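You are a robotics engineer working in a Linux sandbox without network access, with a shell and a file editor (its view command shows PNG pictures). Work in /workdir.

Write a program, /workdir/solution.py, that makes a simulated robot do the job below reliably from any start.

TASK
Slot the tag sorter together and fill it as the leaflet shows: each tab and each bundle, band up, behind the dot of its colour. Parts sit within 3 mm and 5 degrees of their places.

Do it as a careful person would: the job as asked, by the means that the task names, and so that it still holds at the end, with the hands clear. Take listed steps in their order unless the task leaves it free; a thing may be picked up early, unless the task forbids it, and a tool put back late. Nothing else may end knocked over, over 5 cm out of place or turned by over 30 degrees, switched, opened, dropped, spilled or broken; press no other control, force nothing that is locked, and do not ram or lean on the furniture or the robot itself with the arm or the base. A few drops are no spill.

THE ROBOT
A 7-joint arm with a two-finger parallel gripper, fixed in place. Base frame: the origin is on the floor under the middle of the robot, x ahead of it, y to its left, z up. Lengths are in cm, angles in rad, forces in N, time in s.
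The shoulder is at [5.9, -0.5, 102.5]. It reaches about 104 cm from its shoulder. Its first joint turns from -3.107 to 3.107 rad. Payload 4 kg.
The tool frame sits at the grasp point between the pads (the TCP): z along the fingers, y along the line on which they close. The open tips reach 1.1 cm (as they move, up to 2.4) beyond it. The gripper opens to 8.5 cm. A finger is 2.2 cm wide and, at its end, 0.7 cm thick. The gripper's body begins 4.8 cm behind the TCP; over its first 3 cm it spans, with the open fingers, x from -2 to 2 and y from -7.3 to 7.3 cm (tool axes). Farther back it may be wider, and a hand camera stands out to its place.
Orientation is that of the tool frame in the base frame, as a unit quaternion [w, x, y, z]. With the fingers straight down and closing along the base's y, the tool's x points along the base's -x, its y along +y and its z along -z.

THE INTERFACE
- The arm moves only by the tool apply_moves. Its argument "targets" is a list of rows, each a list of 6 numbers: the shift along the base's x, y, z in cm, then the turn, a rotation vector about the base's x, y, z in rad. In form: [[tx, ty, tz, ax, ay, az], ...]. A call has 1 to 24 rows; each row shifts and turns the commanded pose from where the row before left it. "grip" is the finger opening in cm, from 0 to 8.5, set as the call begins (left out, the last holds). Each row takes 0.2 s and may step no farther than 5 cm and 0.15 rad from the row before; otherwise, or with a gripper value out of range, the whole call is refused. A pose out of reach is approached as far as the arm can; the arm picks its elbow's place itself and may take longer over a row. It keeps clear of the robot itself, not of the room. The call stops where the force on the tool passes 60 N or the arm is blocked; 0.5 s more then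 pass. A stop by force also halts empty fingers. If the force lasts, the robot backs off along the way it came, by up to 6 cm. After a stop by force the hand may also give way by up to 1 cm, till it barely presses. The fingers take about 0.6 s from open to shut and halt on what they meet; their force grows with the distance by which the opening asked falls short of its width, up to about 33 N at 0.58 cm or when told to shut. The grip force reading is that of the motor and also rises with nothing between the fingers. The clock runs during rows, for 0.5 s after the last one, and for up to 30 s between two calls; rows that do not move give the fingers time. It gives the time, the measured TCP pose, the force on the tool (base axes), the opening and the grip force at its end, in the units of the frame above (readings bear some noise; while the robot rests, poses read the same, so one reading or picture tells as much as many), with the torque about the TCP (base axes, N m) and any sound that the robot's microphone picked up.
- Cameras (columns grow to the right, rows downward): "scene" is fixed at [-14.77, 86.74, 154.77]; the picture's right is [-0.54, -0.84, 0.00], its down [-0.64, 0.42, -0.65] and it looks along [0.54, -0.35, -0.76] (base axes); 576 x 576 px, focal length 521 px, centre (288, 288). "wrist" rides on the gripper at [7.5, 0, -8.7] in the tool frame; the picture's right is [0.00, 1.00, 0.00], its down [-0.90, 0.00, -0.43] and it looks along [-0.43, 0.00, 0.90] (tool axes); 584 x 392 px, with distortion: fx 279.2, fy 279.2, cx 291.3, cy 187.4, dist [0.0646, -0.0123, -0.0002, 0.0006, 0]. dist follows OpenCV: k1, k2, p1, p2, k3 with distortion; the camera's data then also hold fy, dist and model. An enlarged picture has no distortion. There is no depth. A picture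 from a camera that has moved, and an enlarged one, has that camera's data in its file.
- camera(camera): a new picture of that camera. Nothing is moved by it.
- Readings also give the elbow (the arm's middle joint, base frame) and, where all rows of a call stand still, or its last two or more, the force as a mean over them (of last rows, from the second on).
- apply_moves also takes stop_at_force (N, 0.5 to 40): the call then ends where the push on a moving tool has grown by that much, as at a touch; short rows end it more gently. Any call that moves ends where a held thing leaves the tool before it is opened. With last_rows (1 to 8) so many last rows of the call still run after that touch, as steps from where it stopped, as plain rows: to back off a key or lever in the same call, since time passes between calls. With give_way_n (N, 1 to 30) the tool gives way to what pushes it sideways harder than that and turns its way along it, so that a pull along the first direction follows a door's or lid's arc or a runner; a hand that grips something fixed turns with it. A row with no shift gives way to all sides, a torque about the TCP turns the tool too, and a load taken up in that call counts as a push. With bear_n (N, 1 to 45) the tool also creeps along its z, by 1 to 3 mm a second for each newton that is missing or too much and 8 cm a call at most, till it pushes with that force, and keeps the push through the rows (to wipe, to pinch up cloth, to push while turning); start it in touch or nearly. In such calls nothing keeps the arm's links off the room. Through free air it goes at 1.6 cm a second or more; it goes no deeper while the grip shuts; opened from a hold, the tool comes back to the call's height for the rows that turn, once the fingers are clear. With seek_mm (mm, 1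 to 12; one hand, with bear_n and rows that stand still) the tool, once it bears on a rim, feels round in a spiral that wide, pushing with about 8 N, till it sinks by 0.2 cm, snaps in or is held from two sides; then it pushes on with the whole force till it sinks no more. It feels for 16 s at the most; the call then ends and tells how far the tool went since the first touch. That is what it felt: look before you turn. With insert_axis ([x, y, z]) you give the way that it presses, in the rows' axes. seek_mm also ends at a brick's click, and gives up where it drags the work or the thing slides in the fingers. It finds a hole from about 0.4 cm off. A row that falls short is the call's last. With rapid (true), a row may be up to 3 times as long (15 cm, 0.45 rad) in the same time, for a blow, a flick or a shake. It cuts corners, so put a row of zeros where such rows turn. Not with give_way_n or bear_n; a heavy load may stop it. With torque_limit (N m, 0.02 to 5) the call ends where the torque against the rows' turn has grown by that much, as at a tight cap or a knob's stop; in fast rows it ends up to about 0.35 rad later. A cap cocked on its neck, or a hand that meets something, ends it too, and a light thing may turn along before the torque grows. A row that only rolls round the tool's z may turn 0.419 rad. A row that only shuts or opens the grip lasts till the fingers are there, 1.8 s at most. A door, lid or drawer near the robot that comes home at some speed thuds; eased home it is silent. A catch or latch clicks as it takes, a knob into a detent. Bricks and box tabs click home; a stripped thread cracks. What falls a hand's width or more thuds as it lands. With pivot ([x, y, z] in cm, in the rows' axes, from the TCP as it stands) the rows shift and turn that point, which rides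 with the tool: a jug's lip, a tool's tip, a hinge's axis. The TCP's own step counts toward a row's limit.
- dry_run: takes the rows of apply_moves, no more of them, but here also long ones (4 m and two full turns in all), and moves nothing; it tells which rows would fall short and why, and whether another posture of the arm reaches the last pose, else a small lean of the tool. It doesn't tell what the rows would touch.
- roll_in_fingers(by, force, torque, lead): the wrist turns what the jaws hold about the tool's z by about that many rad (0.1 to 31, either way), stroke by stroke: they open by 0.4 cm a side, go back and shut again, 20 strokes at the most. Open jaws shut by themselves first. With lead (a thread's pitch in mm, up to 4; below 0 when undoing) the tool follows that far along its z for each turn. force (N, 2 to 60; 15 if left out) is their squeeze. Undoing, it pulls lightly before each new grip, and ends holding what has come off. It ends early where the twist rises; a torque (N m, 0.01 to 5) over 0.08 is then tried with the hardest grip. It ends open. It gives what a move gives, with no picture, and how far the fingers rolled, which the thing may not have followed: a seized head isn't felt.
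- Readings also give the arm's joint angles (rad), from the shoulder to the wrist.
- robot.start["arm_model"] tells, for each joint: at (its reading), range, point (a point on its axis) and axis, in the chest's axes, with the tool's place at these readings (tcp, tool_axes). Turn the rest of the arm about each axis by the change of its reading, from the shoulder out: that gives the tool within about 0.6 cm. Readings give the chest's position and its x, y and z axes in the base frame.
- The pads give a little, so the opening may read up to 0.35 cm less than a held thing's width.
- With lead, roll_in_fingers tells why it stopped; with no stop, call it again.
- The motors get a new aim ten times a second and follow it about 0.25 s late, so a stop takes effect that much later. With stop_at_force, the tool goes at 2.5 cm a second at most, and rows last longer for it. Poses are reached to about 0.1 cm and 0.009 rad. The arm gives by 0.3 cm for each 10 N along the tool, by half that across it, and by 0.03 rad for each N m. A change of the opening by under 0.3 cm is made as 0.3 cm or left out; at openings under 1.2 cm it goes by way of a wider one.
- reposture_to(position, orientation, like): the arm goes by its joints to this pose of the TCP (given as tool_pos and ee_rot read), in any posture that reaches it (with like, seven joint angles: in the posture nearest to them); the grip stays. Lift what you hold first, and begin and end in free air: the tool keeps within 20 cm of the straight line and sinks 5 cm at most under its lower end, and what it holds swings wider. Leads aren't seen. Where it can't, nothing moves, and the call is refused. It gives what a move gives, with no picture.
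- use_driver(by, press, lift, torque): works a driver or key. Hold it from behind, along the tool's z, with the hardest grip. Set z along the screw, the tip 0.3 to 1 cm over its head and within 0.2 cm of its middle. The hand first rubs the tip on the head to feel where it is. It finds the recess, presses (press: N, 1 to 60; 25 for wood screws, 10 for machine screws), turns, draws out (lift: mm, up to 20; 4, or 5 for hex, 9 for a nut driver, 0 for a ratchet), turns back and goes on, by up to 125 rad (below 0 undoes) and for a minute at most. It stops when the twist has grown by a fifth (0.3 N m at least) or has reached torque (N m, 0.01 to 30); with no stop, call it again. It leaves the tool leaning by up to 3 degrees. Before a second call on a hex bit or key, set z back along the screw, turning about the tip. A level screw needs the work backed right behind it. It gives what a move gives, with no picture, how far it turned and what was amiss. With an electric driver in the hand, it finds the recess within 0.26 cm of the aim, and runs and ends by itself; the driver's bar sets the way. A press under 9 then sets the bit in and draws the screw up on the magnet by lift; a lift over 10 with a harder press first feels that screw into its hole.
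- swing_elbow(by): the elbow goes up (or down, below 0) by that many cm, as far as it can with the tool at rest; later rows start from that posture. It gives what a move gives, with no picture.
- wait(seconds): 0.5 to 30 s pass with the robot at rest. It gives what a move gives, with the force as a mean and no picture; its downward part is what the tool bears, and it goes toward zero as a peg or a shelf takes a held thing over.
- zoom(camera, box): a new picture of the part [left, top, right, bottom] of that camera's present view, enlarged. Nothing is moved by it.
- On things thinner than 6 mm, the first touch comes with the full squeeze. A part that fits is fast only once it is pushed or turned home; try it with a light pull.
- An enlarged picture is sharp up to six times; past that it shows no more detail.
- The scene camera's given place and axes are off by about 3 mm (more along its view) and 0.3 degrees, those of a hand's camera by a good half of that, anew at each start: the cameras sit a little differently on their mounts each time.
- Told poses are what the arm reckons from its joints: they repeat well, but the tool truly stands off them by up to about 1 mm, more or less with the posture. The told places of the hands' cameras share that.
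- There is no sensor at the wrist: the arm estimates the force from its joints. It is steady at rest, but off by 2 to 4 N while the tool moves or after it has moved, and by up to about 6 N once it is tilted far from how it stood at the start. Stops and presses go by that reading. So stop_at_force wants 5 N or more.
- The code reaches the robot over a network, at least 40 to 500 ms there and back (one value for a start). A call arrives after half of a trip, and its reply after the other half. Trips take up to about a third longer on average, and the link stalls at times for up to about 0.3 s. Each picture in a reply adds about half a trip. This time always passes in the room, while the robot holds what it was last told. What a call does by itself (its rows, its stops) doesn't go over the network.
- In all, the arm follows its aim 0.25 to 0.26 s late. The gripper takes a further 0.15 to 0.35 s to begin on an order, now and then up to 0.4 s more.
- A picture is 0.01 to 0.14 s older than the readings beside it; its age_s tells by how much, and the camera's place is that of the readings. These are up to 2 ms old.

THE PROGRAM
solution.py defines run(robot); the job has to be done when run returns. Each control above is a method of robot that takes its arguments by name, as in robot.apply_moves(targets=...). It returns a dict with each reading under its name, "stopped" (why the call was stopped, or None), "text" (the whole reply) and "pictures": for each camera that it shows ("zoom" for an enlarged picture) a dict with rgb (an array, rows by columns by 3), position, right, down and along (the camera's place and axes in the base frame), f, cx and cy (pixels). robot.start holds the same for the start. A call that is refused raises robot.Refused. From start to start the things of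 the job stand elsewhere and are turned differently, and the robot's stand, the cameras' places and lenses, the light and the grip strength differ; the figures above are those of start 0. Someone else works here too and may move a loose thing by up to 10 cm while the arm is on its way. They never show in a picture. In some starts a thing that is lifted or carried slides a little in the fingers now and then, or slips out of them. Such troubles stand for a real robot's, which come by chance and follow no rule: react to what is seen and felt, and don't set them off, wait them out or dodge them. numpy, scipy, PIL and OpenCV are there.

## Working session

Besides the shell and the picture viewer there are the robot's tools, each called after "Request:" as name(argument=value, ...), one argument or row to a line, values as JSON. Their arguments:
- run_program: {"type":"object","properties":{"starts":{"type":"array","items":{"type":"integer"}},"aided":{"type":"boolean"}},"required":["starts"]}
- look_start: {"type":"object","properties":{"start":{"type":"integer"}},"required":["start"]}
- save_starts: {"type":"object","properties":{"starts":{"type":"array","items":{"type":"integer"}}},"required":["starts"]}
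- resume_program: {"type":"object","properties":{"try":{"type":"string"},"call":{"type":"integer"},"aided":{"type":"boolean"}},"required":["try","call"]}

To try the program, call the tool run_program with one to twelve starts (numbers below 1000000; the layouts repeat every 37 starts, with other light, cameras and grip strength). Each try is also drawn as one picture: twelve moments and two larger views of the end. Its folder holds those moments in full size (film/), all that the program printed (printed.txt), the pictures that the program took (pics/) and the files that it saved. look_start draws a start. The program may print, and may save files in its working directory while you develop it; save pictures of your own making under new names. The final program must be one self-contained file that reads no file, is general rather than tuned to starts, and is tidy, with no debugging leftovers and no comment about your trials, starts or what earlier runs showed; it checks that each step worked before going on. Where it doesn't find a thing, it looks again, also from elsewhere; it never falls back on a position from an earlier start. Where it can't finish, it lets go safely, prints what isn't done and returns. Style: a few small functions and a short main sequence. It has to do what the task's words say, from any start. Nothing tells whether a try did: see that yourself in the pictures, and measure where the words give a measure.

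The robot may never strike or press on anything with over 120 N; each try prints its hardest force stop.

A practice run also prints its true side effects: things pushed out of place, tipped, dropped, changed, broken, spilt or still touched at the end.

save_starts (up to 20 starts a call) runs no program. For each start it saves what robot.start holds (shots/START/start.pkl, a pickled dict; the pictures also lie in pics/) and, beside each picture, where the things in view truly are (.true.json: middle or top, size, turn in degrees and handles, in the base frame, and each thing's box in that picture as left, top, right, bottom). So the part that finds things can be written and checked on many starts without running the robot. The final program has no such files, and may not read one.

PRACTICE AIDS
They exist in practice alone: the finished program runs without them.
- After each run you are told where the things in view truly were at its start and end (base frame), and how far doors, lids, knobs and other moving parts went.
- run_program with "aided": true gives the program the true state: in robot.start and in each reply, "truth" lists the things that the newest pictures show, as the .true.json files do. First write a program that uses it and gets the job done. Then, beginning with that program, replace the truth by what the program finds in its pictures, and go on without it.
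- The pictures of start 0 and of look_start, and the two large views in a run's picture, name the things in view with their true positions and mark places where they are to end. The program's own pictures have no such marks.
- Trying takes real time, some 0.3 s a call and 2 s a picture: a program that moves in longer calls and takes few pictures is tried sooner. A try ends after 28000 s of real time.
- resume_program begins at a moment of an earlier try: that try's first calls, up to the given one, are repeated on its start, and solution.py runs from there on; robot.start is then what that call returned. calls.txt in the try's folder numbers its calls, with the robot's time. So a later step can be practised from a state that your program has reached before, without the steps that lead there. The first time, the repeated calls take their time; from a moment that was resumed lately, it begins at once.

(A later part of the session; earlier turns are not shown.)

```bash
cd /workdir && cat p2_vision.py
```

```text
# ------------------------------------------------------------------ seeing

def camera_pose(picture):
    axes = np.array([picture[key] for key in ("right", "down", "along")], float).T
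    return frame(picture["position"], Rotation.from_matrix(axes).as_matrix())


class View:
    """An undistorted picture with its camera's pose and the fingers that stand in it."""

    def __init__(self, picture, camera, fingers=(), cast=None):
        self.rgb = np.asarray(picture["rgb"], np.float32)
        self.camera = camera
        self.focal, self.centre = picture["f"], np.array([picture["cx"], picture["cy"]]) - 0.5
        self.size = np.array(self.rgb.shape[1::-1])
        self.fingers = list(fingers)
        logs = np.log(cv2.GaussianBlur(self.rgb, (0, 0), 0.7) + 8)
        red, green, blue = logs.transpose(2, 0, 1)
        self.light = logs.mean(2)
        chroma = np.dstack([red - green, (red + green) / 2 - blue])
        self.cast = np.median(chroma, axis=(0, 1)) - NEUTRAL if cast is None else cast
        self.chroma = chroma - np.float32(self.cast)
        self.smooth = np.sqrt(cv2.GaussianBlur(self.rgb, (0, 0), 1.0) + 8)

    def pixels(self, local):
        return self.centre + self.focal * local[..., :2] / np.maximum(local[..., 2:], 0.1)

    def project(self, points):
        return self.pixels(apply(inverse(self.camera), points))

    def rays(self, pixels):
        flat = (np.atleast_2d(pixels) - self.centre) / self.focal
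        return np.c_[flat, np.ones(len(flat))] @ self.camera[:3, :3].T

    def shows(self, points, blockers=(), margin=5):
        pixels = self.project(points)
        seen = ((pixels > margin) & (pixels < self.size - 1 - margin)).all(1)
        for shape, at in blockers:
            seen &= ~shape.hides(at, points, self.camera[:3, 3])
        for shape, at in self.fingers:
            seen &= ~shape.hides(at, points, self.camera[:3, 3], skin=-0.03)
        return seen

    @cached_property
    def free(self):
        """1 where the picture is clear of the fingers and of its own border, else 0."""
        free = np.zeros(self.light.shape, np.float32)
        free[1:-1, 1:-1] = 1
        for shape, at in self.fingers:
            hull = cv2.convexHull(np.int32(self.project(apply(at, shape.corners))))
            cv2.fillConvexPoly(free, hull, 0)
        return free

    @cached_property
    def edge_maps(self):
        """For 16 directions, how clear an edge (0 to 1) lies across each at each pixel."""
        across, down = (cv2.Sobel(self.smooth, -1, *d, scale=1 / 8) for d in ((1, 0), (0, 1)))
        xx, yy, xy = (across ** 2).sum(2), (down ** 2).sum(2), (across * down).sum(2)
        maps = []
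        for angle in np.arange(16, dtype=np.float32) * np.float32(np.pi / 8):
            lead = (xx - yy) / 2 * np.cos(angle) + xy * np.sin(angle)
            edge = np.maximum(np.sqrt(np.abs((xx + yy) / 2 + lead))
                              - np.sqrt(np.abs((xx + yy) / 2 - lead)), 0)
            ridge = np.maximum(edge - cv2.GaussianBlur(edge, (0, 0), 4) / 2, 0)
            maps.append(ridge / (ridge + FAINT))
        return np.array(maps, np.float16)

    @cached_property
    def masks(self):
        """For each name in CHROMA, the pixels that are nearest to it."""
        nearest = np.argmin([((self.chroma - np.float32(c)) ** 2).sum(2)
                             for c in CHROMA.values()], axis=0)
        lit = self.smooth.max(2) ** 2 > 55
        return {name: lit & (nearest == k) for k, name in enumerate(CHROMA)}

    def mask(self, colour=""):
        """1 where the picture shows that colour, or without one bare wood, else 0."""
        return np.float32(self.masks[colour] if colour else self.masks["wood"] | self.masks["pale"])


def sample(image, pixels):
    pixels = np.asarray(pixels, np.float32)
    pixels = pixels[None] if pixels.ndim == 2 else pixels
    return cv2.remap(image, pixels, None, cv2.INTER_LINEAR, borderMode=cv2.BORDER_REPLICATE)


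def find_dots(view):
    """Coloured spots with wood round them, as (colour, pixel)."""
    wood, dots = view.mask(), []
    for colour in COLOURS:
        count, labels, stats, middles = cv2.connectedComponentsWithStats(
            view.masks[colour].astype(np.uint8))
        for k in range(1, count):
            left, top, width, height, area = stats[k]
            if area < 4 or min(left, top, *(view.size - [left + width, top + height])) < 5:
                continue
            box = np.s_[top - 5:top + height + 5, left - 5:left + width + 5]
            blob = (labels[box] == k).astype(np.uint8)
            near, far = (cv2.dilate(blob, np.ones((n, n))) > 0 for n in (5, 9))
            if wood[box][far & ~near].mean() > 0.35:
                dots.append((colour, middles[k]))
    return dots


def find_row(view):
    """The sorter's pose and the order of its colours, from five evenly spaced dots.

    The leaflet's printed dots are too small: they seem to lie far below the table.
    """
    dots, rows = find_dots(view), []
    if len(dots) < len(DOTS):
        return None
    rays = view.rays([pixel for _, pixel in dots])
    flat = rays / np.maximum(-rays[:, 2:], 0.05)
    for first, last in itertools.permutations(range(len(dots)), 2):
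        step = (flat[last] - flat[first]) / 4
        gaps = np.linalg.norm(flat[first] + np.arange(5)[:, None, None] * step - flat, axis=2)
        order = [dots[k][0] for k in gaps.argmin(1)]
        if len(set(order)) < 5 or gaps.min(1).max() > 0.08 * np.linalg.norm(step):
            continue
        middle = view.camera[:3, 3] + PITCH / np.linalg.norm(step) * flat[gaps.argmin(1)].mean(0)
        at = pose(middle, np.arctan2(step[1], step[0]) * UP) @ pose(-DOTS[2])
        behind, before = (sample(view.mask(), view.project(apply(at, DOTS + [0, side, 0]))).mean()
                          for side in (3.6, -3.0))
        if behind > max(before, 0.5) and at[2, 3] > LOWEST_TABLE:
            rows.append((at, order))
    return max(rows, key=lambda row: row[0][2, 3], default=None)


def dot_sightings(views, at, order, slack):
    """The dots seen within `slack` cm of where they are expected, as (view, dot, pixel)."""
    found = []
    for view in views:
        for colour, pixel in find_dots(view):
            dot = DOTS[order.index(colour)]
            towards = apply(at, dot) - view.camera[:3, 3]
            rim = apply(at, [start for start, _ in ring(dot, 0.9)])
            if (np.linalg.norm(np.cross(towards, unit(view.rays(pixel)[0]))) < slack
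                    and view.shows(rim).all()):
                found.append((view, dot, pixel))
    return found


def calibrate(views, at, order):
    """How the hand camera sits on its mount, and the sorter's pose, from the dots."""
    sightings = dot_sightings(views, at, order, 1.5)
    if len(sightings) < 2 * len(views):
        raise Trouble("too few dots were seen to measure the base")

    def unpack(x):
        return pose(x[:3], x[3:6]), at @ pose(x[6:9], x[9] * UP)

    def errors(x):
        fix, base = unpack(x)
        misses = []
        for view, dot, pixel in sightings:
            local = apply(inverse(view.camera @ fix) @ base, dot)
            misses += list((view.pixels(local) - pixel) * local[2] / view.focal / 0.03)
        return np.r_[misses, x[:3] / 0.2, x[3:6] / 0.004]

    return unpack(least_squares(errors, np.zeros(10), loss="soft_l1", x_scale="jac").x)


class Outline:
    """The edge points of some shapes, fixed in one frame, as far as one view shows them."""

    def __init__(self, view, pieces, at, blockers, floor):
        self.view = view
        points = np.vstack([apply(place, shape.points) for shape, place in pieces])
        tangents = np.vstack([shape.tangents @ place[:3, :3].T for shape, place in pieces])
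        world = apply(at, points)
        seen = view.shows(world, [*blockers, *((shape, at @ place) for shape, place in pieces)])
        seen &= world[:, 2] > floor
        along = view.project(apply(at, points + 0.01 * tangents)) - view.project(world)
        self.points, self.normals = points[seen], unit(along[seen] + 1e-9) @ [[0, 1], [-1, 0]]
        self.marked = np.hstack([shape.marked for shape, _ in pieces])[seen]

    def motion(self, at):
        """The points in the camera's frame, and how they go with six small moves of `at`."""
        local = inverse(self.view.camera) @ at
        moves = [np.broadcast_to(axis, self.points.shape) for axis in np.eye(3)]
        moves += [np.cross(axis, self.points) for axis in np.eye(3)]
        return apply(local, self.points), np.array(moves) @ local[:3, :3].T

    def rates(self, at):
        """Pixels, and the pixels that each point goes across its edge for each of the moves."""
        points, moves = self.motion(at)
        pixels = self.view.pixels(points)
        shifts = (self.view.pixels(points + 1e-4 * moves) - pixels) / 1e-4
        return pixels, (shifts * self.normals).sum(2).T

    def scores(self, at, trials, weights):
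        """For each trial move, how much of the outline lies on edges of its direction."""
        maps = self.view.edge_maps
        bins = np.round(np.arctan2(*self.normals.T[::-1]) * len(maps) / np.pi).astype(int) % len(maps)
        points, moves = self.motion(at)
        totals = []
        for some in np.array_split(trials, len(trials) // 500 + 1):
            pixels = self.view.pixels(points + np.tensordot(some, moves, 1))
            x, y = np.clip(pixels + 0.5, 0, self.view.size - 1).astype(int).transpose(2, 0, 1)
            totals.append(maps[bins, y, x] @ weights)
        return np.concatenate(totals)

    def misses(self, pixels, width):
        """How far across each point the strongest near edge lies, and its strength (0 to 1)."""
        steps = np.arange(-width - 1, width + 1.01, 0.25)
        line = sample(self.view.smooth, pixels[:, None] + steps[:, None] * self.normals[:, None])
        edge = np.linalg.norm(line[:, 6:] - line[:, :-6], axis=2) / 1.5
        peaks = (edge[:, 1:-1] >= edge[:, 2:]) & (edge[:, 1:-1] > edge[:, :-2])
        strength = peaks * edge[:, 1:-1] / (edge[:, 1:-1] + FAINT)
        steps = steps[4:-4]
        best = (strength * (1 - 0.3 * (steps / width) ** 2)).argmax(1)
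        return steps[best], strength[np.arange(len(best)), best]


def say_of(rates, span):
    """Weights that give each free move the same say, however few points show it."""
    scaled = rates * span
    say = np.sum(scaled @ np.linalg.inv(scaled.T @ scaled + 50 * np.eye(6)) * scaled, axis=1)
    return say / max(say.sum(), 1e-9)


def search(outlines, at, span, spread):
    """The pose within `span` of `at` that lays the outlines best on edges."""
    rates = [outline.rates(at)[1] for outline in outlines]
    weights = np.split(say_of(np.vstack(rates), span), np.cumsum([len(r) for r in rates])[:-1])
    counts = span * np.percentile(np.abs(np.vstack(rates)), 97, axis=0) / 1.5
    while np.prod(2 * np.ceil(counts) + 1) > 30000:
        counts /= 1.1
    trials = np.array(list(itertools.product(
        *(np.linspace(-s, s, 2 * int(np.ceil(n)) + 1) for s, n in zip(span, counts)))))
    scores = sum(outline.scores(at, trials, w) for outline, w in zip(outlines, weights))
    best = trials[(scores - 0.01 * ((trials / spread) ** 2).sum(1)).argmax()]
    return at @ pose(best[:3], best[3:])


def fit(pieces, start, views, span, spread, blockers=(), floor=0):
    """Lays the edges of `pieces`, fixed in a frame near `start`, on the edges in the views.

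    `span` is how far to search and `spread` how far off `start` is expected to
    be, as three shifts and three turns in its frame. Returns the frame's pose
    and the share of the outline that lies on edges.
    """
    def outlines(at):
        found = [Outline(view, pieces, at, blockers, floor) for view in views]
        return [outline for outline in found if len(outline.points) > 10]

    span, spread, seen = np.array(span, float), np.array(spread, float), outlines(start)
    at = search(seen, start, span, spread) if seen else start
    seen = outlines(at)
    if not seen:
        return start, 0.0
    for width in (4, 3, 2, 2, 2):
        pixels, rates = zip(*(outline.rates(at) for outline in seen))
        miss, strength = np.hstack([o.misses(p, width) for o, p in zip(seen, pixels)])
        rates, moved, step = np.vstack(rates), offset(start, at), np.zeros(6)
        for _ in range(4):
            weights = strength ** 2 / (1 + ((miss - rates @ step) / (0.4 * width)) ** 2) ** 2 / 2
            step = np.linalg.solve(rates.T * weights @ rates + np.diag(spread ** -2),
                                   rates.T * weights @ miss - moved / spread ** 2)
        at = at @ pose(step[:3], step[3:])
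    return at, say_of(rates, span) @ ((strength > 0.4) & (np.abs(miss) < 1.6))


def patches(views, names, centre, level, shape):
    """Poses of patches like the top of `shape`, on the plane `level` over `centre`.

    The views vote on where they see the colours `names` on that plane: what
    stands higher or lower shifts from view to view and drops out.
    """
    cell = 0.125
    x, y = np.meshgrid(np.arange(-52, 52, cell), np.arange(-28, 28, cell))
    grid = apply(centre, np.dstack([x, y, np.full_like(x, level - 0.2)]))
    votes, voters = np.zeros((2, *x.shape))
    for view in views:
        pixels = view.project(grid)
        seen = sample(view.free, pixels) > 0.99
        mask = cv2.dilate(np.float32(sum(view.masks[name] for name in names)), np.ones((3, 3)))
        votes += seen * sample(mask, pixels)
        voters += seen
    widest = shape.thickness + 2.2
    disc = cv2.getStructuringElement(cv2.MORPH_ELLIPSE, (int(widest / cell) | 1,) * 2)
    for share in (0.95, 0.8, 0.6):
        agreed = np.uint8((voters >= 2) & (votes >= share * voters))
        agreed = cv2.morphologyEx(agreed, cv2.MORPH_CLOSE, np.ones((4, 4)))
        agreed = cv2.morphologyEx(agreed, cv2.MORPH_TOPHAT, disc)
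        for contour in cv2.findContours(agreed, cv2.RETR_EXTERNAL, cv2.CHAIN_APPROX_SIMPLE)[0]:
            middle, size, angle = cv2.minAreaRect(contour)
            if abs(max(size) * cell - shape.length) < 1 + shape.length / 8 and min(size) * cell < widest:
                yaw = np.radians(angle + 90 * (size[1] > size[0]))
                middle = np.array(middle) * cell + (x[0, 0], y[0, 0])
                yield centre @ pose((*middle, level), yaw * UP)



def evidence(part, views, grid, solids):
    """How well each point of the grid suits an edge of the part, its wood and its colour."""
    total = 0
    for view in views:
        layers = np.dstack([view.edge_maps.max(0), view.mask(), view.mask(part.colour), view.free])
        layers = cv2.GaussianBlur(layers, (0, 0), 0.7) * view.free[..., None]
        total = total + sample(layers, view.project(grid.reshape(-1, *grid.shape[2:])))
    total = total.reshape(*grid.shape[:3], 4).transpose(3, 0, 1, 2)
    edges, wood, colour = (total[:3] / np.maximum(total[3], 3)) ** 2
    gaps = grid[..., 2] - grid[0, 0, 0, 2] - 0.3
    for shape, at in solids:
        if shape.distance(at, grid[::8, ::8, ::8]) < 3:
            gaps = np.minimum(gaps, shape.gaps(at, grid))
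    edges = 2 * edges * (gaps > 0.2)
    marks = np.stack([edges + gaussian_filter(edges, 1.5), wood, colour])
    marks += 4 * np.minimum(gaps + 0.1, 0)
    marks[:, [0, -1]] = marks[:, :, [0, -1]] = marks[..., -1] = 0
    return marks


def swarm(part, marks, rng):
    """Poses in the grid of `marks`, likeliest first: random ones climb, and the worst drop out."""
    shape = part.kind.shape
    rim = shape.points[::len(shape.points) // 48]
    body = rng.uniform(-0.9, 0.9, (32, 3)) * shape.half + shape.foot / 2
    points = np.float32(np.vstack([rim, body]) - shape.foot / 2) / CELL
    layer = np.r_[np.zeros(len(rim), int), 1 + (body[:, 2] > -part.kind.coloured)]

    def score(middles, turns):
        cells = middles[:, None] + points @ np.float32(turns.as_matrix()).transpose(0, 2, 1)
        cells = np.clip(np.int32(cells + 0.5), 0, np.array(marks.shape[1:]) - 1)
        return marks[(layer, *cells.transpose(2, 0, 1))] @ (1 / np.bincount(layer)[layer])

    seeds = np.argwhere(marks[np.bincount(layer[len(rim):]).argmax()] > 0.6)
    if not len(seeds):
        return []
    middles, turns = rng.choice(seeds, 40000), Rotation.from_quat(rng.normal(size=(40000, 4)))
    scores = score(middles, turns)
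    for _ in range(120):
        shift, turn = rng.normal(size=(2, *middles.shape)) * rng.choice([1, 0.4, 0.15], (len(middles), 1))
        moved = middles + shift / CELL, Rotation.from_rotvec(0.35 * turn) * turns
        both = np.stack([scores, score(*moved)])
        best = np.argsort(-both.max(0))[:max(int(0.93 * len(scores)), 1500)]
        which = both.argmax(0)[best], best
        middles, scores = np.stack([middles, moved[0]])[which], both[which]
        turns = Rotation.from_quat(np.stack([turns.as_quat(), moved[1].as_quat()])[which])
    return [frame(CELL * middle, axes) @ pose(-shape.foot / 2)
            for middle, axes in zip(middles, turns.as_matrix())]


def colour_share(part, at, views, solids):
    """How much of the part, were it at `at`, shows its own colours, in its band or below it."""
    shape, hits = part.kind.shape, {}
    spots = itertools.product((-0.8, -0.3, 0.3, 0.8), (-0.6, 0.6), np.linspace(-0.85, 0.85, 8))
    body = np.array(list(spots)) * shape.half + shape.foot / 2
    banded = body[:, 2] > -part.kind.coloured
    for view, band in itertools.product(views, set(banded)):
        points = apply(at, body[banded == band])
        suits = np.maximum(view.mask(part.colour), view.mask() * (not band))
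        hits.setdefault(band, [0]).extend(
            sample(suits, view.project(points))[0][view.shows(points, solids)])
    return min(map(np.mean, hits.values()))


def marks_share(shape, at, views, solids):
    """How clearly the views show the shape's slots or band where they would be at `at`."""
    strengths = [0.4] * 10
    for view in views:
        outline = Outline(view, [(shape, HERE)], at, solids, 0)
        if outline.marked.any():
            strength = outline.misses(view.project(apply(at, outline.points)), 1.5)[1]
            strengths += list(strength[outline.marked])
    return np.mean(strengths)


def number_height(at, views, solids):
    """How high the ink lies on a tab's faces, were it at `at`: its number is near its top."""
    points, heights = apply(at, TAB_FACES), [0] * 20
    for view in views:
        seen = view.shows(points, [*solids, (TAB.shape, at)])
        if seen.sum() > 150:
            light = sample(view.light, view.project(points[seen]))[0]
            inked = np.abs(light - np.median(light)) > 0.4
            heights += list(TAB_FACES[seen][inked, 2] + TAB.shape.height / 2)
    return np.mean(heights)


def fit_freely(part, guess, views, solids):
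    """Lays the part on the edges near `guess`, in any attitude. Returns its quality and pose."""
    turn = 0.15 / part.kind.shape.half.max()
    at, quality = fit([(part.kind.shape, HERE)], guess, views, (0.15, 0.15, 0.15, turn, turn, turn),
                      (1, 1, 1, 0.3, 0.3, 0.3), solids)
    return quality - max(0.7 - colour_share(part, at, views, solids), 0) / 2, at


def best_way_up(part, guess, views, solids):
    """The same, trying each end of the part as its top."""
    def likeness(found):
        quality, at = found
        number = number_height(at, views, solids) if part.kind is TAB else 0
        return quality + marks_share(part.kind.shape, at, views, solids) + number

    turns = np.arange(0, 4, 1 if part.kind is TAB else 2) * np.pi / 2
    flips = [turned_about(HERE, part.kind.shape.foot / 2, (0, turn, 0)) for turn in turns]
    return max((fit_freely(part, guess @ flip, views, solids) for flip in flips), key=likeness)


def find_fallen(part, views, centre, solids, rng):
    """The best fits of the part, lying any way round, within 13 cm of a pose on the mat."""
    corner = centre @ pose((-13, -13, -MAT_HEIGHT - 0.4))
    grid = apply(corner, CELL * np.indices((130, 130, 58)).transpose(1, 2, 3, 0))
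    shape, guesses = part.kind.shape, []
    for at in swarm(part, evidence(part, views, grid, solids), rng):
        at = corner @ at
        if len(guesses) < 25 and all(shape.gaps(other, apply(at, shape.corners)).max() > 0.6
                                     for other in guesses):
            guesses.append(at)
    fits = best_first(fit_freely(part, guess, views, solids) for guess in guesses)
    return best_first(best_way_up(part, at, views, solids) for _, at in fits[:3])
```

```bash
cd /workdir && sed -n 1,340p p4_job.py
```

```text
# ----------------------------------------------------------------- the job

class Job:
    """What is known of the sorter and its parts, and the steps that put them together."""

    def __init__(self, robot):
        self.robot, self.arm = robot, Arm(robot)
        self.sorter, self.order, self.steps = None, None, []
        self.mat, self.stands = None, []    # the mat's top, under the base as it was first seen
        self.rng = np.random.default_rng(0)

    @property
    def parts(self):
        return [part for step in self.steps for part in step]

    @property
    def overhead(self):
        """A height that is clear of all parts, wherever they stand."""
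        return self.sorter[2, 3] + BUNDLE.shape.height + 1.5

    @property
    def ahead(self):
        return self.arm.azimuth(self.sorter[:3, 3])

    def facing(self, at):
        """The pose of a part, or that turned half round, as the wrist can best take it."""
        behind = abs(wrap(yaw_of(at) - self.ahead - np.pi / 6)) > np.pi / 2
        return at @ pose(turn=np.pi * behind * UP)

    def goal(self, part):
        return self.facing(self.sorter @ part.place)

    def solids(self, but=()):
        """The base and the parts with a known place, as (shape, pose)."""
        return [(BASE, self.sorter)] + [
            (part.kind.shape, self.goal(part) if part.seated else part.at) for part in self.parts
            if part not in but and (part.seated or part.at is not None)]

    def rise(self, height):
        """Lifts the lowest point of the hand, or of what it holds, straight up to `height`."""
        missing = height - apply(self.arm.aim, self.arm.lowest)[2]
        if missing > 0.3:
            self.arm.move(self.arm.leaned(raised(self.arm.aim, missing)))

    def view(self, target, yaw, distance, tilt=(0, 0, 0), points=None):
        floor = self.overhead + (6 if self.arm.load else 0)
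        self.rise(floor)
        goal = self.arm.viewpoint(target, yaw, distance, tilt, floor)
        self.arm.run_rows(self.arm.path_to(goal))   # a view from short of it will do as well
        self.arm.check_hold()
        return self.arm.look(points)

    # -- finding the sorter

    def lookouts(self):
        """Wide views from the hand: first where the base is thought to be, then all round."""
        arm = self.arm
        picture = self.robot.camera(camera="scene")["pictures"]["scene"]
        hint = find_row(View(picture, camera_pose(picture)))
        level = apply(arm.tool, arm.lowest)[2]
        for at in (hint and hint[0], self.sorter):
            if at is not None:
                target = apply(at, DOTS[2])
                arm.move(arm.viewpoint(target, arm.azimuth(target), 34, 0.25 * at[:3, 0], level - 5))
                yield arm.look()
        first = arm.azimuth(arm.tool[:3, 3])
        for azimuth in first + 0.6 * np.array([0, -1, -2, -3, -2, -1, 0, 1, 2, 3]):
            if abs(azimuth) < 2.4:
                post = pose((*arm.shoulder[:2], level + 6), azimuth * UP)
                arm.move(post @ pose((45, 0, 0), (0, -0.5, 0)) @ DOWNWARD)
                yield arm.look()

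    def find_sorter(self):
        """Finds the base by its dots; returns the view that showed it."""
        for view in self.lookouts():
            found = find_row(view)
            if found:
                at, self.order = found
                if self.sorter is not None:     # it still lies at the same height
                    eye = view.camera[:3, 3]
                    at[:3, 3] = eye + (at[:3, 3] - eye) * (self.sorter[2, 3] - eye[2]) / (at[2, 3] - eye[2])
                self.sorter = at
                return view
        raise Trouble("the base is not to be found")

    def prepare(self):
        """Finds the sorter, measures the hand camera against its dots and looks for the parts."""
        arm = self.arm
        twist = arm.reading["joint angles"][6]
        for _ in range(2):
            arm.move(turned_about(arm.aim, arm.aim[:3, 3], -twist / 2 * UP), grip=TAB.opening)
        views = [self.find_sorter()]
        wood = views[0].project(apply(self.sorter, DOTS * (1, 0, 0)))
        arm.cast = views[0].cast + np.median(sample(views[0].chroma, wood)[0], 0) - CHROMA["wood"]
        self.steps = leaflet(self.order)
        middle, along = apply(self.sorter, DOTS[2]), self.sorter[:3, 0]
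        for turn, distance, tilt in ((-1, 34, 0), (-1, 22, 0.3), (0, 22, -0.15), (1, 22, 0.3), (1, 34, 0)):
            views.append(self.view(middle, self.ahead + turn * np.pi / 2, distance, tilt * along,
                                   apply(self.sorter, DOTS)))
        wide = self.survey_views()
        fix, self.sorter = calibrate(views + wide, self.sorter, self.order)
        arm.mount = arm.mount @ fix
        for view in wide:
            view.camera = view.camera @ fix
        self.find_parts(wide)
        self.map_stands()

    def map_stands(self):
        """Notes the racks and the rail, which are where the parts are waiting."""
        self.mat = raised(self.sorter, -BASE_HEIGHT)
        self.stands = [(shape, self.sorter @ at) for shape, at in SURROUNDINGS]
        for part in self.parts:
            stand, lift = part.kind.stand, 0.2 if part.kind is TAB else -1
            if part.at is not None and apply(part.at, part.kind.shape.foot)[2] > self.mat[2, 3] + lift:
                self.stands.append((stand, raised(part.at, self.mat[2, 3] + stand.height - part.at[2, 3])))

    def track(self, views, held=()):
        """Measures the sorter anew. Tells whether it is still about where it was."""
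        walls = [part for part in self.steps[0] if part.seated]
        pieces = [(BASE, HERE)] + [(WALL.shape, part.place) for part in walls]
        at, quality = fit(pieces, self.sorter, views, (0.5, 0.5, 0, 0, 0, 0.012),
                          (0.3, 0.3, 0.001, 1e-4, 1e-4, 0.006), [*self.solids(walls)[1:], *held])
        if quality > 0.6:
            self.sorter = at
        return quality > 0.6

    def regain(self):
        """Finds the sorter again after it has been moved."""
        self.rise(self.overhead + 10)
        self.track([self.find_sorter()])
        if not self.track([self.view(self.sorter[:3, 3], self.ahead, 24, 0.4 * self.sorter[:3, 0])]):
            raise Trouble("the sorter does not look as it should")

    # -- finding the parts

    def views_round(self, point, slant=1.0, points=None):
        """Views of a place from above and from all sides."""
        azimuth = self.arm.azimuth(point)
        axes = slant * pose(turn=azimuth * UP)[:3, :2]
        return [self.view(point, azimuth + turn, 27, axes @ tilt, points) for turn, tilt in (
            (-1, (0.4, -0.1)), (-1, (0.2, -0.5)), (0, (0, -0.25)),
            (1, (-0.2, -0.5)), (1, (-0.4, -0.1)), (0, (0, 0.25)))]

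    def survey_views(self, shift=0):
        places = [(x, -5) for x in (-35, -12, 12, 35)] + [(x, 7) for x in (30, 10, -10, -30)]
        return [self.view(apply(self.sorter, (x, y + np.sign(y) * shift, 0)), self.ahead, 32 + shift,
                          -y / 32 * self.sorter[:3, 0]) for x, y in places]

    def find_parts(self, views):
        """Gives each loose part the place where the views show it standing, if they do."""
        for part in self.parts:
            part.at = None
        for kind in (BUNDLE, WALL, DIVIDER, TAB):
            loose = [part for part in self.parts if part.kind is kind and not part.seated]
            for colour in dict.fromkeys(part.colour for part in loose):
                wanted = [part for part in loose if part.colour == colour]
                found = self.candidates(views, kind, colour)[:len(wanted)]
                found.sort(key=lambda at: np.linalg.norm(at[:3, 3] - self.arm.shoulder))
                for part, at in zip(wanted, found):
                    part.at = self.facing(at)

    def candidates(self, views, kind, colour):
        """Poses where something like this part stands, the likeliest first."""
        shape, solids, found = kind.shape, self.solids(), []
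        rail = 0.25 * (kind is TAB)     # a tab stands on the mat or sits on a rail
        names = [colour] if colour else ["wood", "pale", *COLOURS]

        def is_new(at):
            return all(other.distance(there, [apply(at, shape.foot / 2)]) > 0.6
                       for other, there in solids)

        level = shape.height - BASE_HEIGHT + rail
        for guess in filter(is_new, patches(views, names, self.sorter, level, shape)):
            at, quality = fit([(shape, HERE)], guess, views, (0.9, 0.7, rail, 0, 0, 0.6 / shape.length),
                              (1, 1, 0.02 + rail, 0.005, 0.005, 0.3), solids, self.sorter[2, 3] - 0.5)
            if quality > 0.76 and is_new(at):
                found.append((quality, at))
                solids.append((shape, at))
        return [at for _, at in best_first(found)]

    def measure(self, part, guess, rise=0.3):
        """The part's pose from two close views, or None if it is not near `guess`."""
        shape, top = part.kind.shape, guess[:3, 3]
        towards = guess[:3, 0] * np.sign(np.cross(guess[:3, 0], UP) @ (self.arm.shoulder - top))
        upright = self.arm.viewpoint(top, yaw_of(guess), 18, floor=self.overhead)
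        lean = max(upright[:3, 2] @ np.cross(UP, towards), 0)
        points = apply(guess, np.clip(shape.corners, -9, 9))
        views = [self.view(top, yaw_of(guess), 18, tilt * towards, points) for tilt in (lean + 0.35, 0)]
        rest = self.solids([part]), self.sorter[2, 3] - 0.5
        at, _ = fit([(shape, HERE)], guess, views, (0.7, 0.6, rise, 0, 0, 0.4 / shape.length),
                    (1, 1, 1, 0.02, 0.002, 0.3), *rest)
        at, quality = fit([(shape, HERE)], at, views, (0.08, 0.08, 0.08, 0.1, 0.016, 0),
                          (0.2, 0.2, 0.2, 0.06, shape.length / 4000, 0.05), *rest)
        return at if quality > 0.68 and self.has_colour(part, at, views[-1]) else None

    def has_colour(self, part, at, view):
        top = apply(at, np.outer(np.linspace(-1, 1, 9), (1.2, 0, 0)))
        return sample(view.mask(part.colour), view.project(top)).mean() > 0.3

    def hunt(self, part, point):
        """The part's pose, however it has fallen, or None if it is not near the point."""
        solids = self.solids([part])
        centre = self.mat @ pose(apply(inverse(self.mat), point) * (1, 1, 0))
        views = self.views_round(apply(centre, UP))
        for quality, at in find_fallen(part, views, centre, solids, self.rng):
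            corners = apply(at, part.kind.shape.corners)
            middle = corners.mean(0)
            if quality > (0.7 if part.colour else 0.79) and all(shape.distance(there, [middle]) > 0.15 for shape, there in solids):
                views += self.views_round(middle, 1.5, corners)
                quality, at = best_way_up(part, at, views, solids)
                return self.facing(at) if quality > 0.68 else None
        return None

    def sightings(self, part):
        """Ever wider searches for the part; each gives its pose, or None."""
        last, near = part.at, part.near
        if near is not None:
            yield self.hunt(part, near)
        if last is not None:
            yield self.measure(part, last)
            near = last[:3, 3] if near is None else near
            yield self.hunt(part, last[:3, 3])
        for shift in (0, 5):
            views = self.survey_views(shift)
            if not self.track(views):
                self.regain()
            self.find_parts(views)
            if part.at is not None:
                yield self.measure(part, part.at)
        places = apply(self.mat, list(itertools.product(range(-36, 37, 18), (-7, 11), [0])))
        for place in sorted(places, key=lambda p: 0 if near is None else np.linalg.norm(p - near)):
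            yield self.hunt(part, place)

    def locate(self, part):
        part.at = next((at for at in self.sightings(part) if at is not None), None)
        if part.at is None:
            raise Trouble(f"the {part} is not to be found")
        part.seated = self.sits(part, part.at)
        if part.near is not None or part.at[2, 2] < 0.98:
            part.near = apply(part.at, part.kind.shape.foot / 2)

    # -- planning a grasp

    def clearance(self, part, tool, grasp):
        """How near the hand, open at `tool` and then shutting, comes to anything."""
        hand = hand_at(tool, grasp.opening)
        others = [(shape, at) for shape, at in self.solids([part]) + self.stands
                  if shape.distance(at, apply(tool, np.outer((0, -12, -24), UP))) < 14]
        gap = room(hand, [*others, (part.kind.shape, part.at)])
        if gap > 0 and others:
            gap = min(gap, room(gripper_at(tool, grasp.width), others) + 0.2)
        return gap

    def floor(self, part):
        """The height of the mat, or of the table if the part has fallen beside the mat."""
        beside = bottom([(part.kind.shape, part.at)]) < self.mat[2, 3] - MAT_HEIGHT / 2
        return self.mat[2, 3] - MAT_HEIGHT * beside

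    def way_to(self, tool):
        """Poses that lead from high over `tool` down to it, at last along the fingers."""
        before = tool @ pose(-APPROACH * UP)
        high = raised(before, self.overhead + 9 - before[2, 3])
        return [self.arm.leaned(self.arm.neutral(high[:3, 3])), self.arm.leaned(high), before, tool]

    def top_grasps(self, part):
        """Grasps of the part's top that are in reach, as (cost, pose to tip it to, grasp)."""
        kind, shape = part.kind, part.kind.shape
        foot = apply(part.at, shape.foot + 0.6 * UP)
        lean = np.degrees(np.arcsin(part.at[2, 1]))
        rolls = np.arange(-6, 6.5, 0.5) if abs(lean) < 8 else [lean]
        entry = raised(self.goal(part), kind.entry + 0.6)
        fingers = ((0, kind.depth, kind.opening), (8, kind.depth, shape.thickness + 0.9),
                   (16, 0.7 * kind.depth, shape.thickness + 0.9))
        for roll, pitch, (price, depth, opening) in itertools.product(rolls, range(-28, 29, 2), fingers):
            tipped = turned_about(part.at, foot, np.radians(roll - lean) * part.at[:3, 0])
            tool = top_grasp(HERE, depth, np.radians(pitch))
            stretch = max(self.arm.stretch(at @ tool) for at in (tipped @ pose(2 * UP), entry))
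            cost = (price + 3 * abs(roll) + 0.15 * abs(pitch) + 4 * max(stretch - EASY_REACH, 0)
                    + 100 * max(stretch - REACH + 0.1, 0))
            if stretch < REACH + 0.3:
                yield cost, tipped, Grasp(inverse(tool), shape.thickness, opening)

    def plan_grasp(self, part):
        """The pose to tip the part to and the grasp to seat it with; None if it must be stood up."""
        if part.at[2, 2] < 0.6:
            return None
        for _, tipped, grasp in cheapest_first(self.top_grasps(part)):
            tool = tipped @ inverse(grasp.hold)
            if grasp.lowest(tool) > self.floor(part) + 0.3 and self.clearance(part, tool, grasp) > 0.15:
                upright = part.at[2, 2] > 0.98
                return (tipped, grasp) if upright or self.arm.reaches([tool]) else None
        return None

    def regrasps(self, part, at):
        """Ways to take the part, turning it to `at`, and put it down better: (cost, grasp, rest)."""
        arm, shape, floor = self.arm, part.kind.shape, self.floor(part)
        for area, hold, width in pinches(shape):
            tool = at @ inverse(hold)
            across = 2 * np.abs(apply(inverse(tool) @ part.at, shape.corners)[:, 1]).max()
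            grasp = Grasp(hold, width, across + 1, across - width)
            if (tool[2, 2] > -0.3 or across > WIDEST or arm.stretch(tool) > REACH - 0.5
                    or grasp.lowest(tool) < floor - 0.1):
                continue
            cost = (2 * (1 + tool[2, 2]) ** 2 + 0.2 * arm.twist(tool) - min(area, 2) ** 0.5
                    + 0.1 * np.linalg.norm(apply(hold, shape.foot / 2) - UP) + self.rng.uniform(0, 0.2))
            for rest in rests(shape):
                down = self.mat @ rest @ inverse(hold)
                gap, lying = grasp.lowest(down) - self.mat[2, 3], 1 - rest[2, 2]
                if down[2, 2] < -0.2 and gap > 0.6 - 1.6 * lying:
                    price = 2 * (1 + down[2, 2]) ** 2 + 3 * lying
                    yield cost + price, grasp, raised(rest, max(0.4 - gap, 0.4 * lying))

    def next_grasp(self, part, at):
        """About where the hand will be when it takes the part from `at`, as (tool, opening)."""
        if at[2, 2] < 0.5:
            tips = pose(at[:3, 3] - at[:3, 2], np.arctan2(*-at[1::-1, 2]) * UP)
            return top_grasp(tips, 0, -0.8), part.kind.shape.length + 1
        tools = [top_grasp(self.facing(at), part.kind.depth, pitch) for pitch in (0, 0.4, -0.4)]
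        return min(tools, key=lambda tool: max(self.arm.stretch(tool), 71)), part.kind.opening

    def spots(self, rest):
        """Where to put a part down, upright behind the sorter or lying across a rack: (pose, margin)."""
        if rest[2, 2] < 0.5:
            return [(frame(at[:3, 3], self.mat[:3, :3]) @ rest, 0.3)
                    for shape, at in self.stands if shape is DIVIDER.stand]
        return [(self.mat @ pose((x, y, 0), k * np.pi / 12 * UP) @ rest, 1.5)
                for x, y, k in itertools.product(range(-30, 31, 6), (8, 11, 14), range(24))]

    def free_spot(self, part, grasp, rest):
        """The handiest spot where there is room to put the part down and to take it again."""
        arm, solids, found = self.arm, self.solids([part]), []
        for at, margin in self.spots(rest):
            tool, (after, opening) = at @ inverse(grasp.hold), self.next_grasp(part, at)
            if max(arm.stretch(tool), arm.stretch(after)) < EASY_REACH:
                cost = arm.twist(tool) + arm.twist(after) + self.rng.uniform(0, 0.3)
                found.append((cost, at, margin, tool, after, opening))
        free = ((at, tool) for _, at, margin, tool, after, opening in cheapest_first(found)
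                if room([(part.kind.shape, at), *hand_at(tool, grasp.opening)], solids + self.stands) > margin
                and room(hand_at(after, opening), solids) > 1)
```

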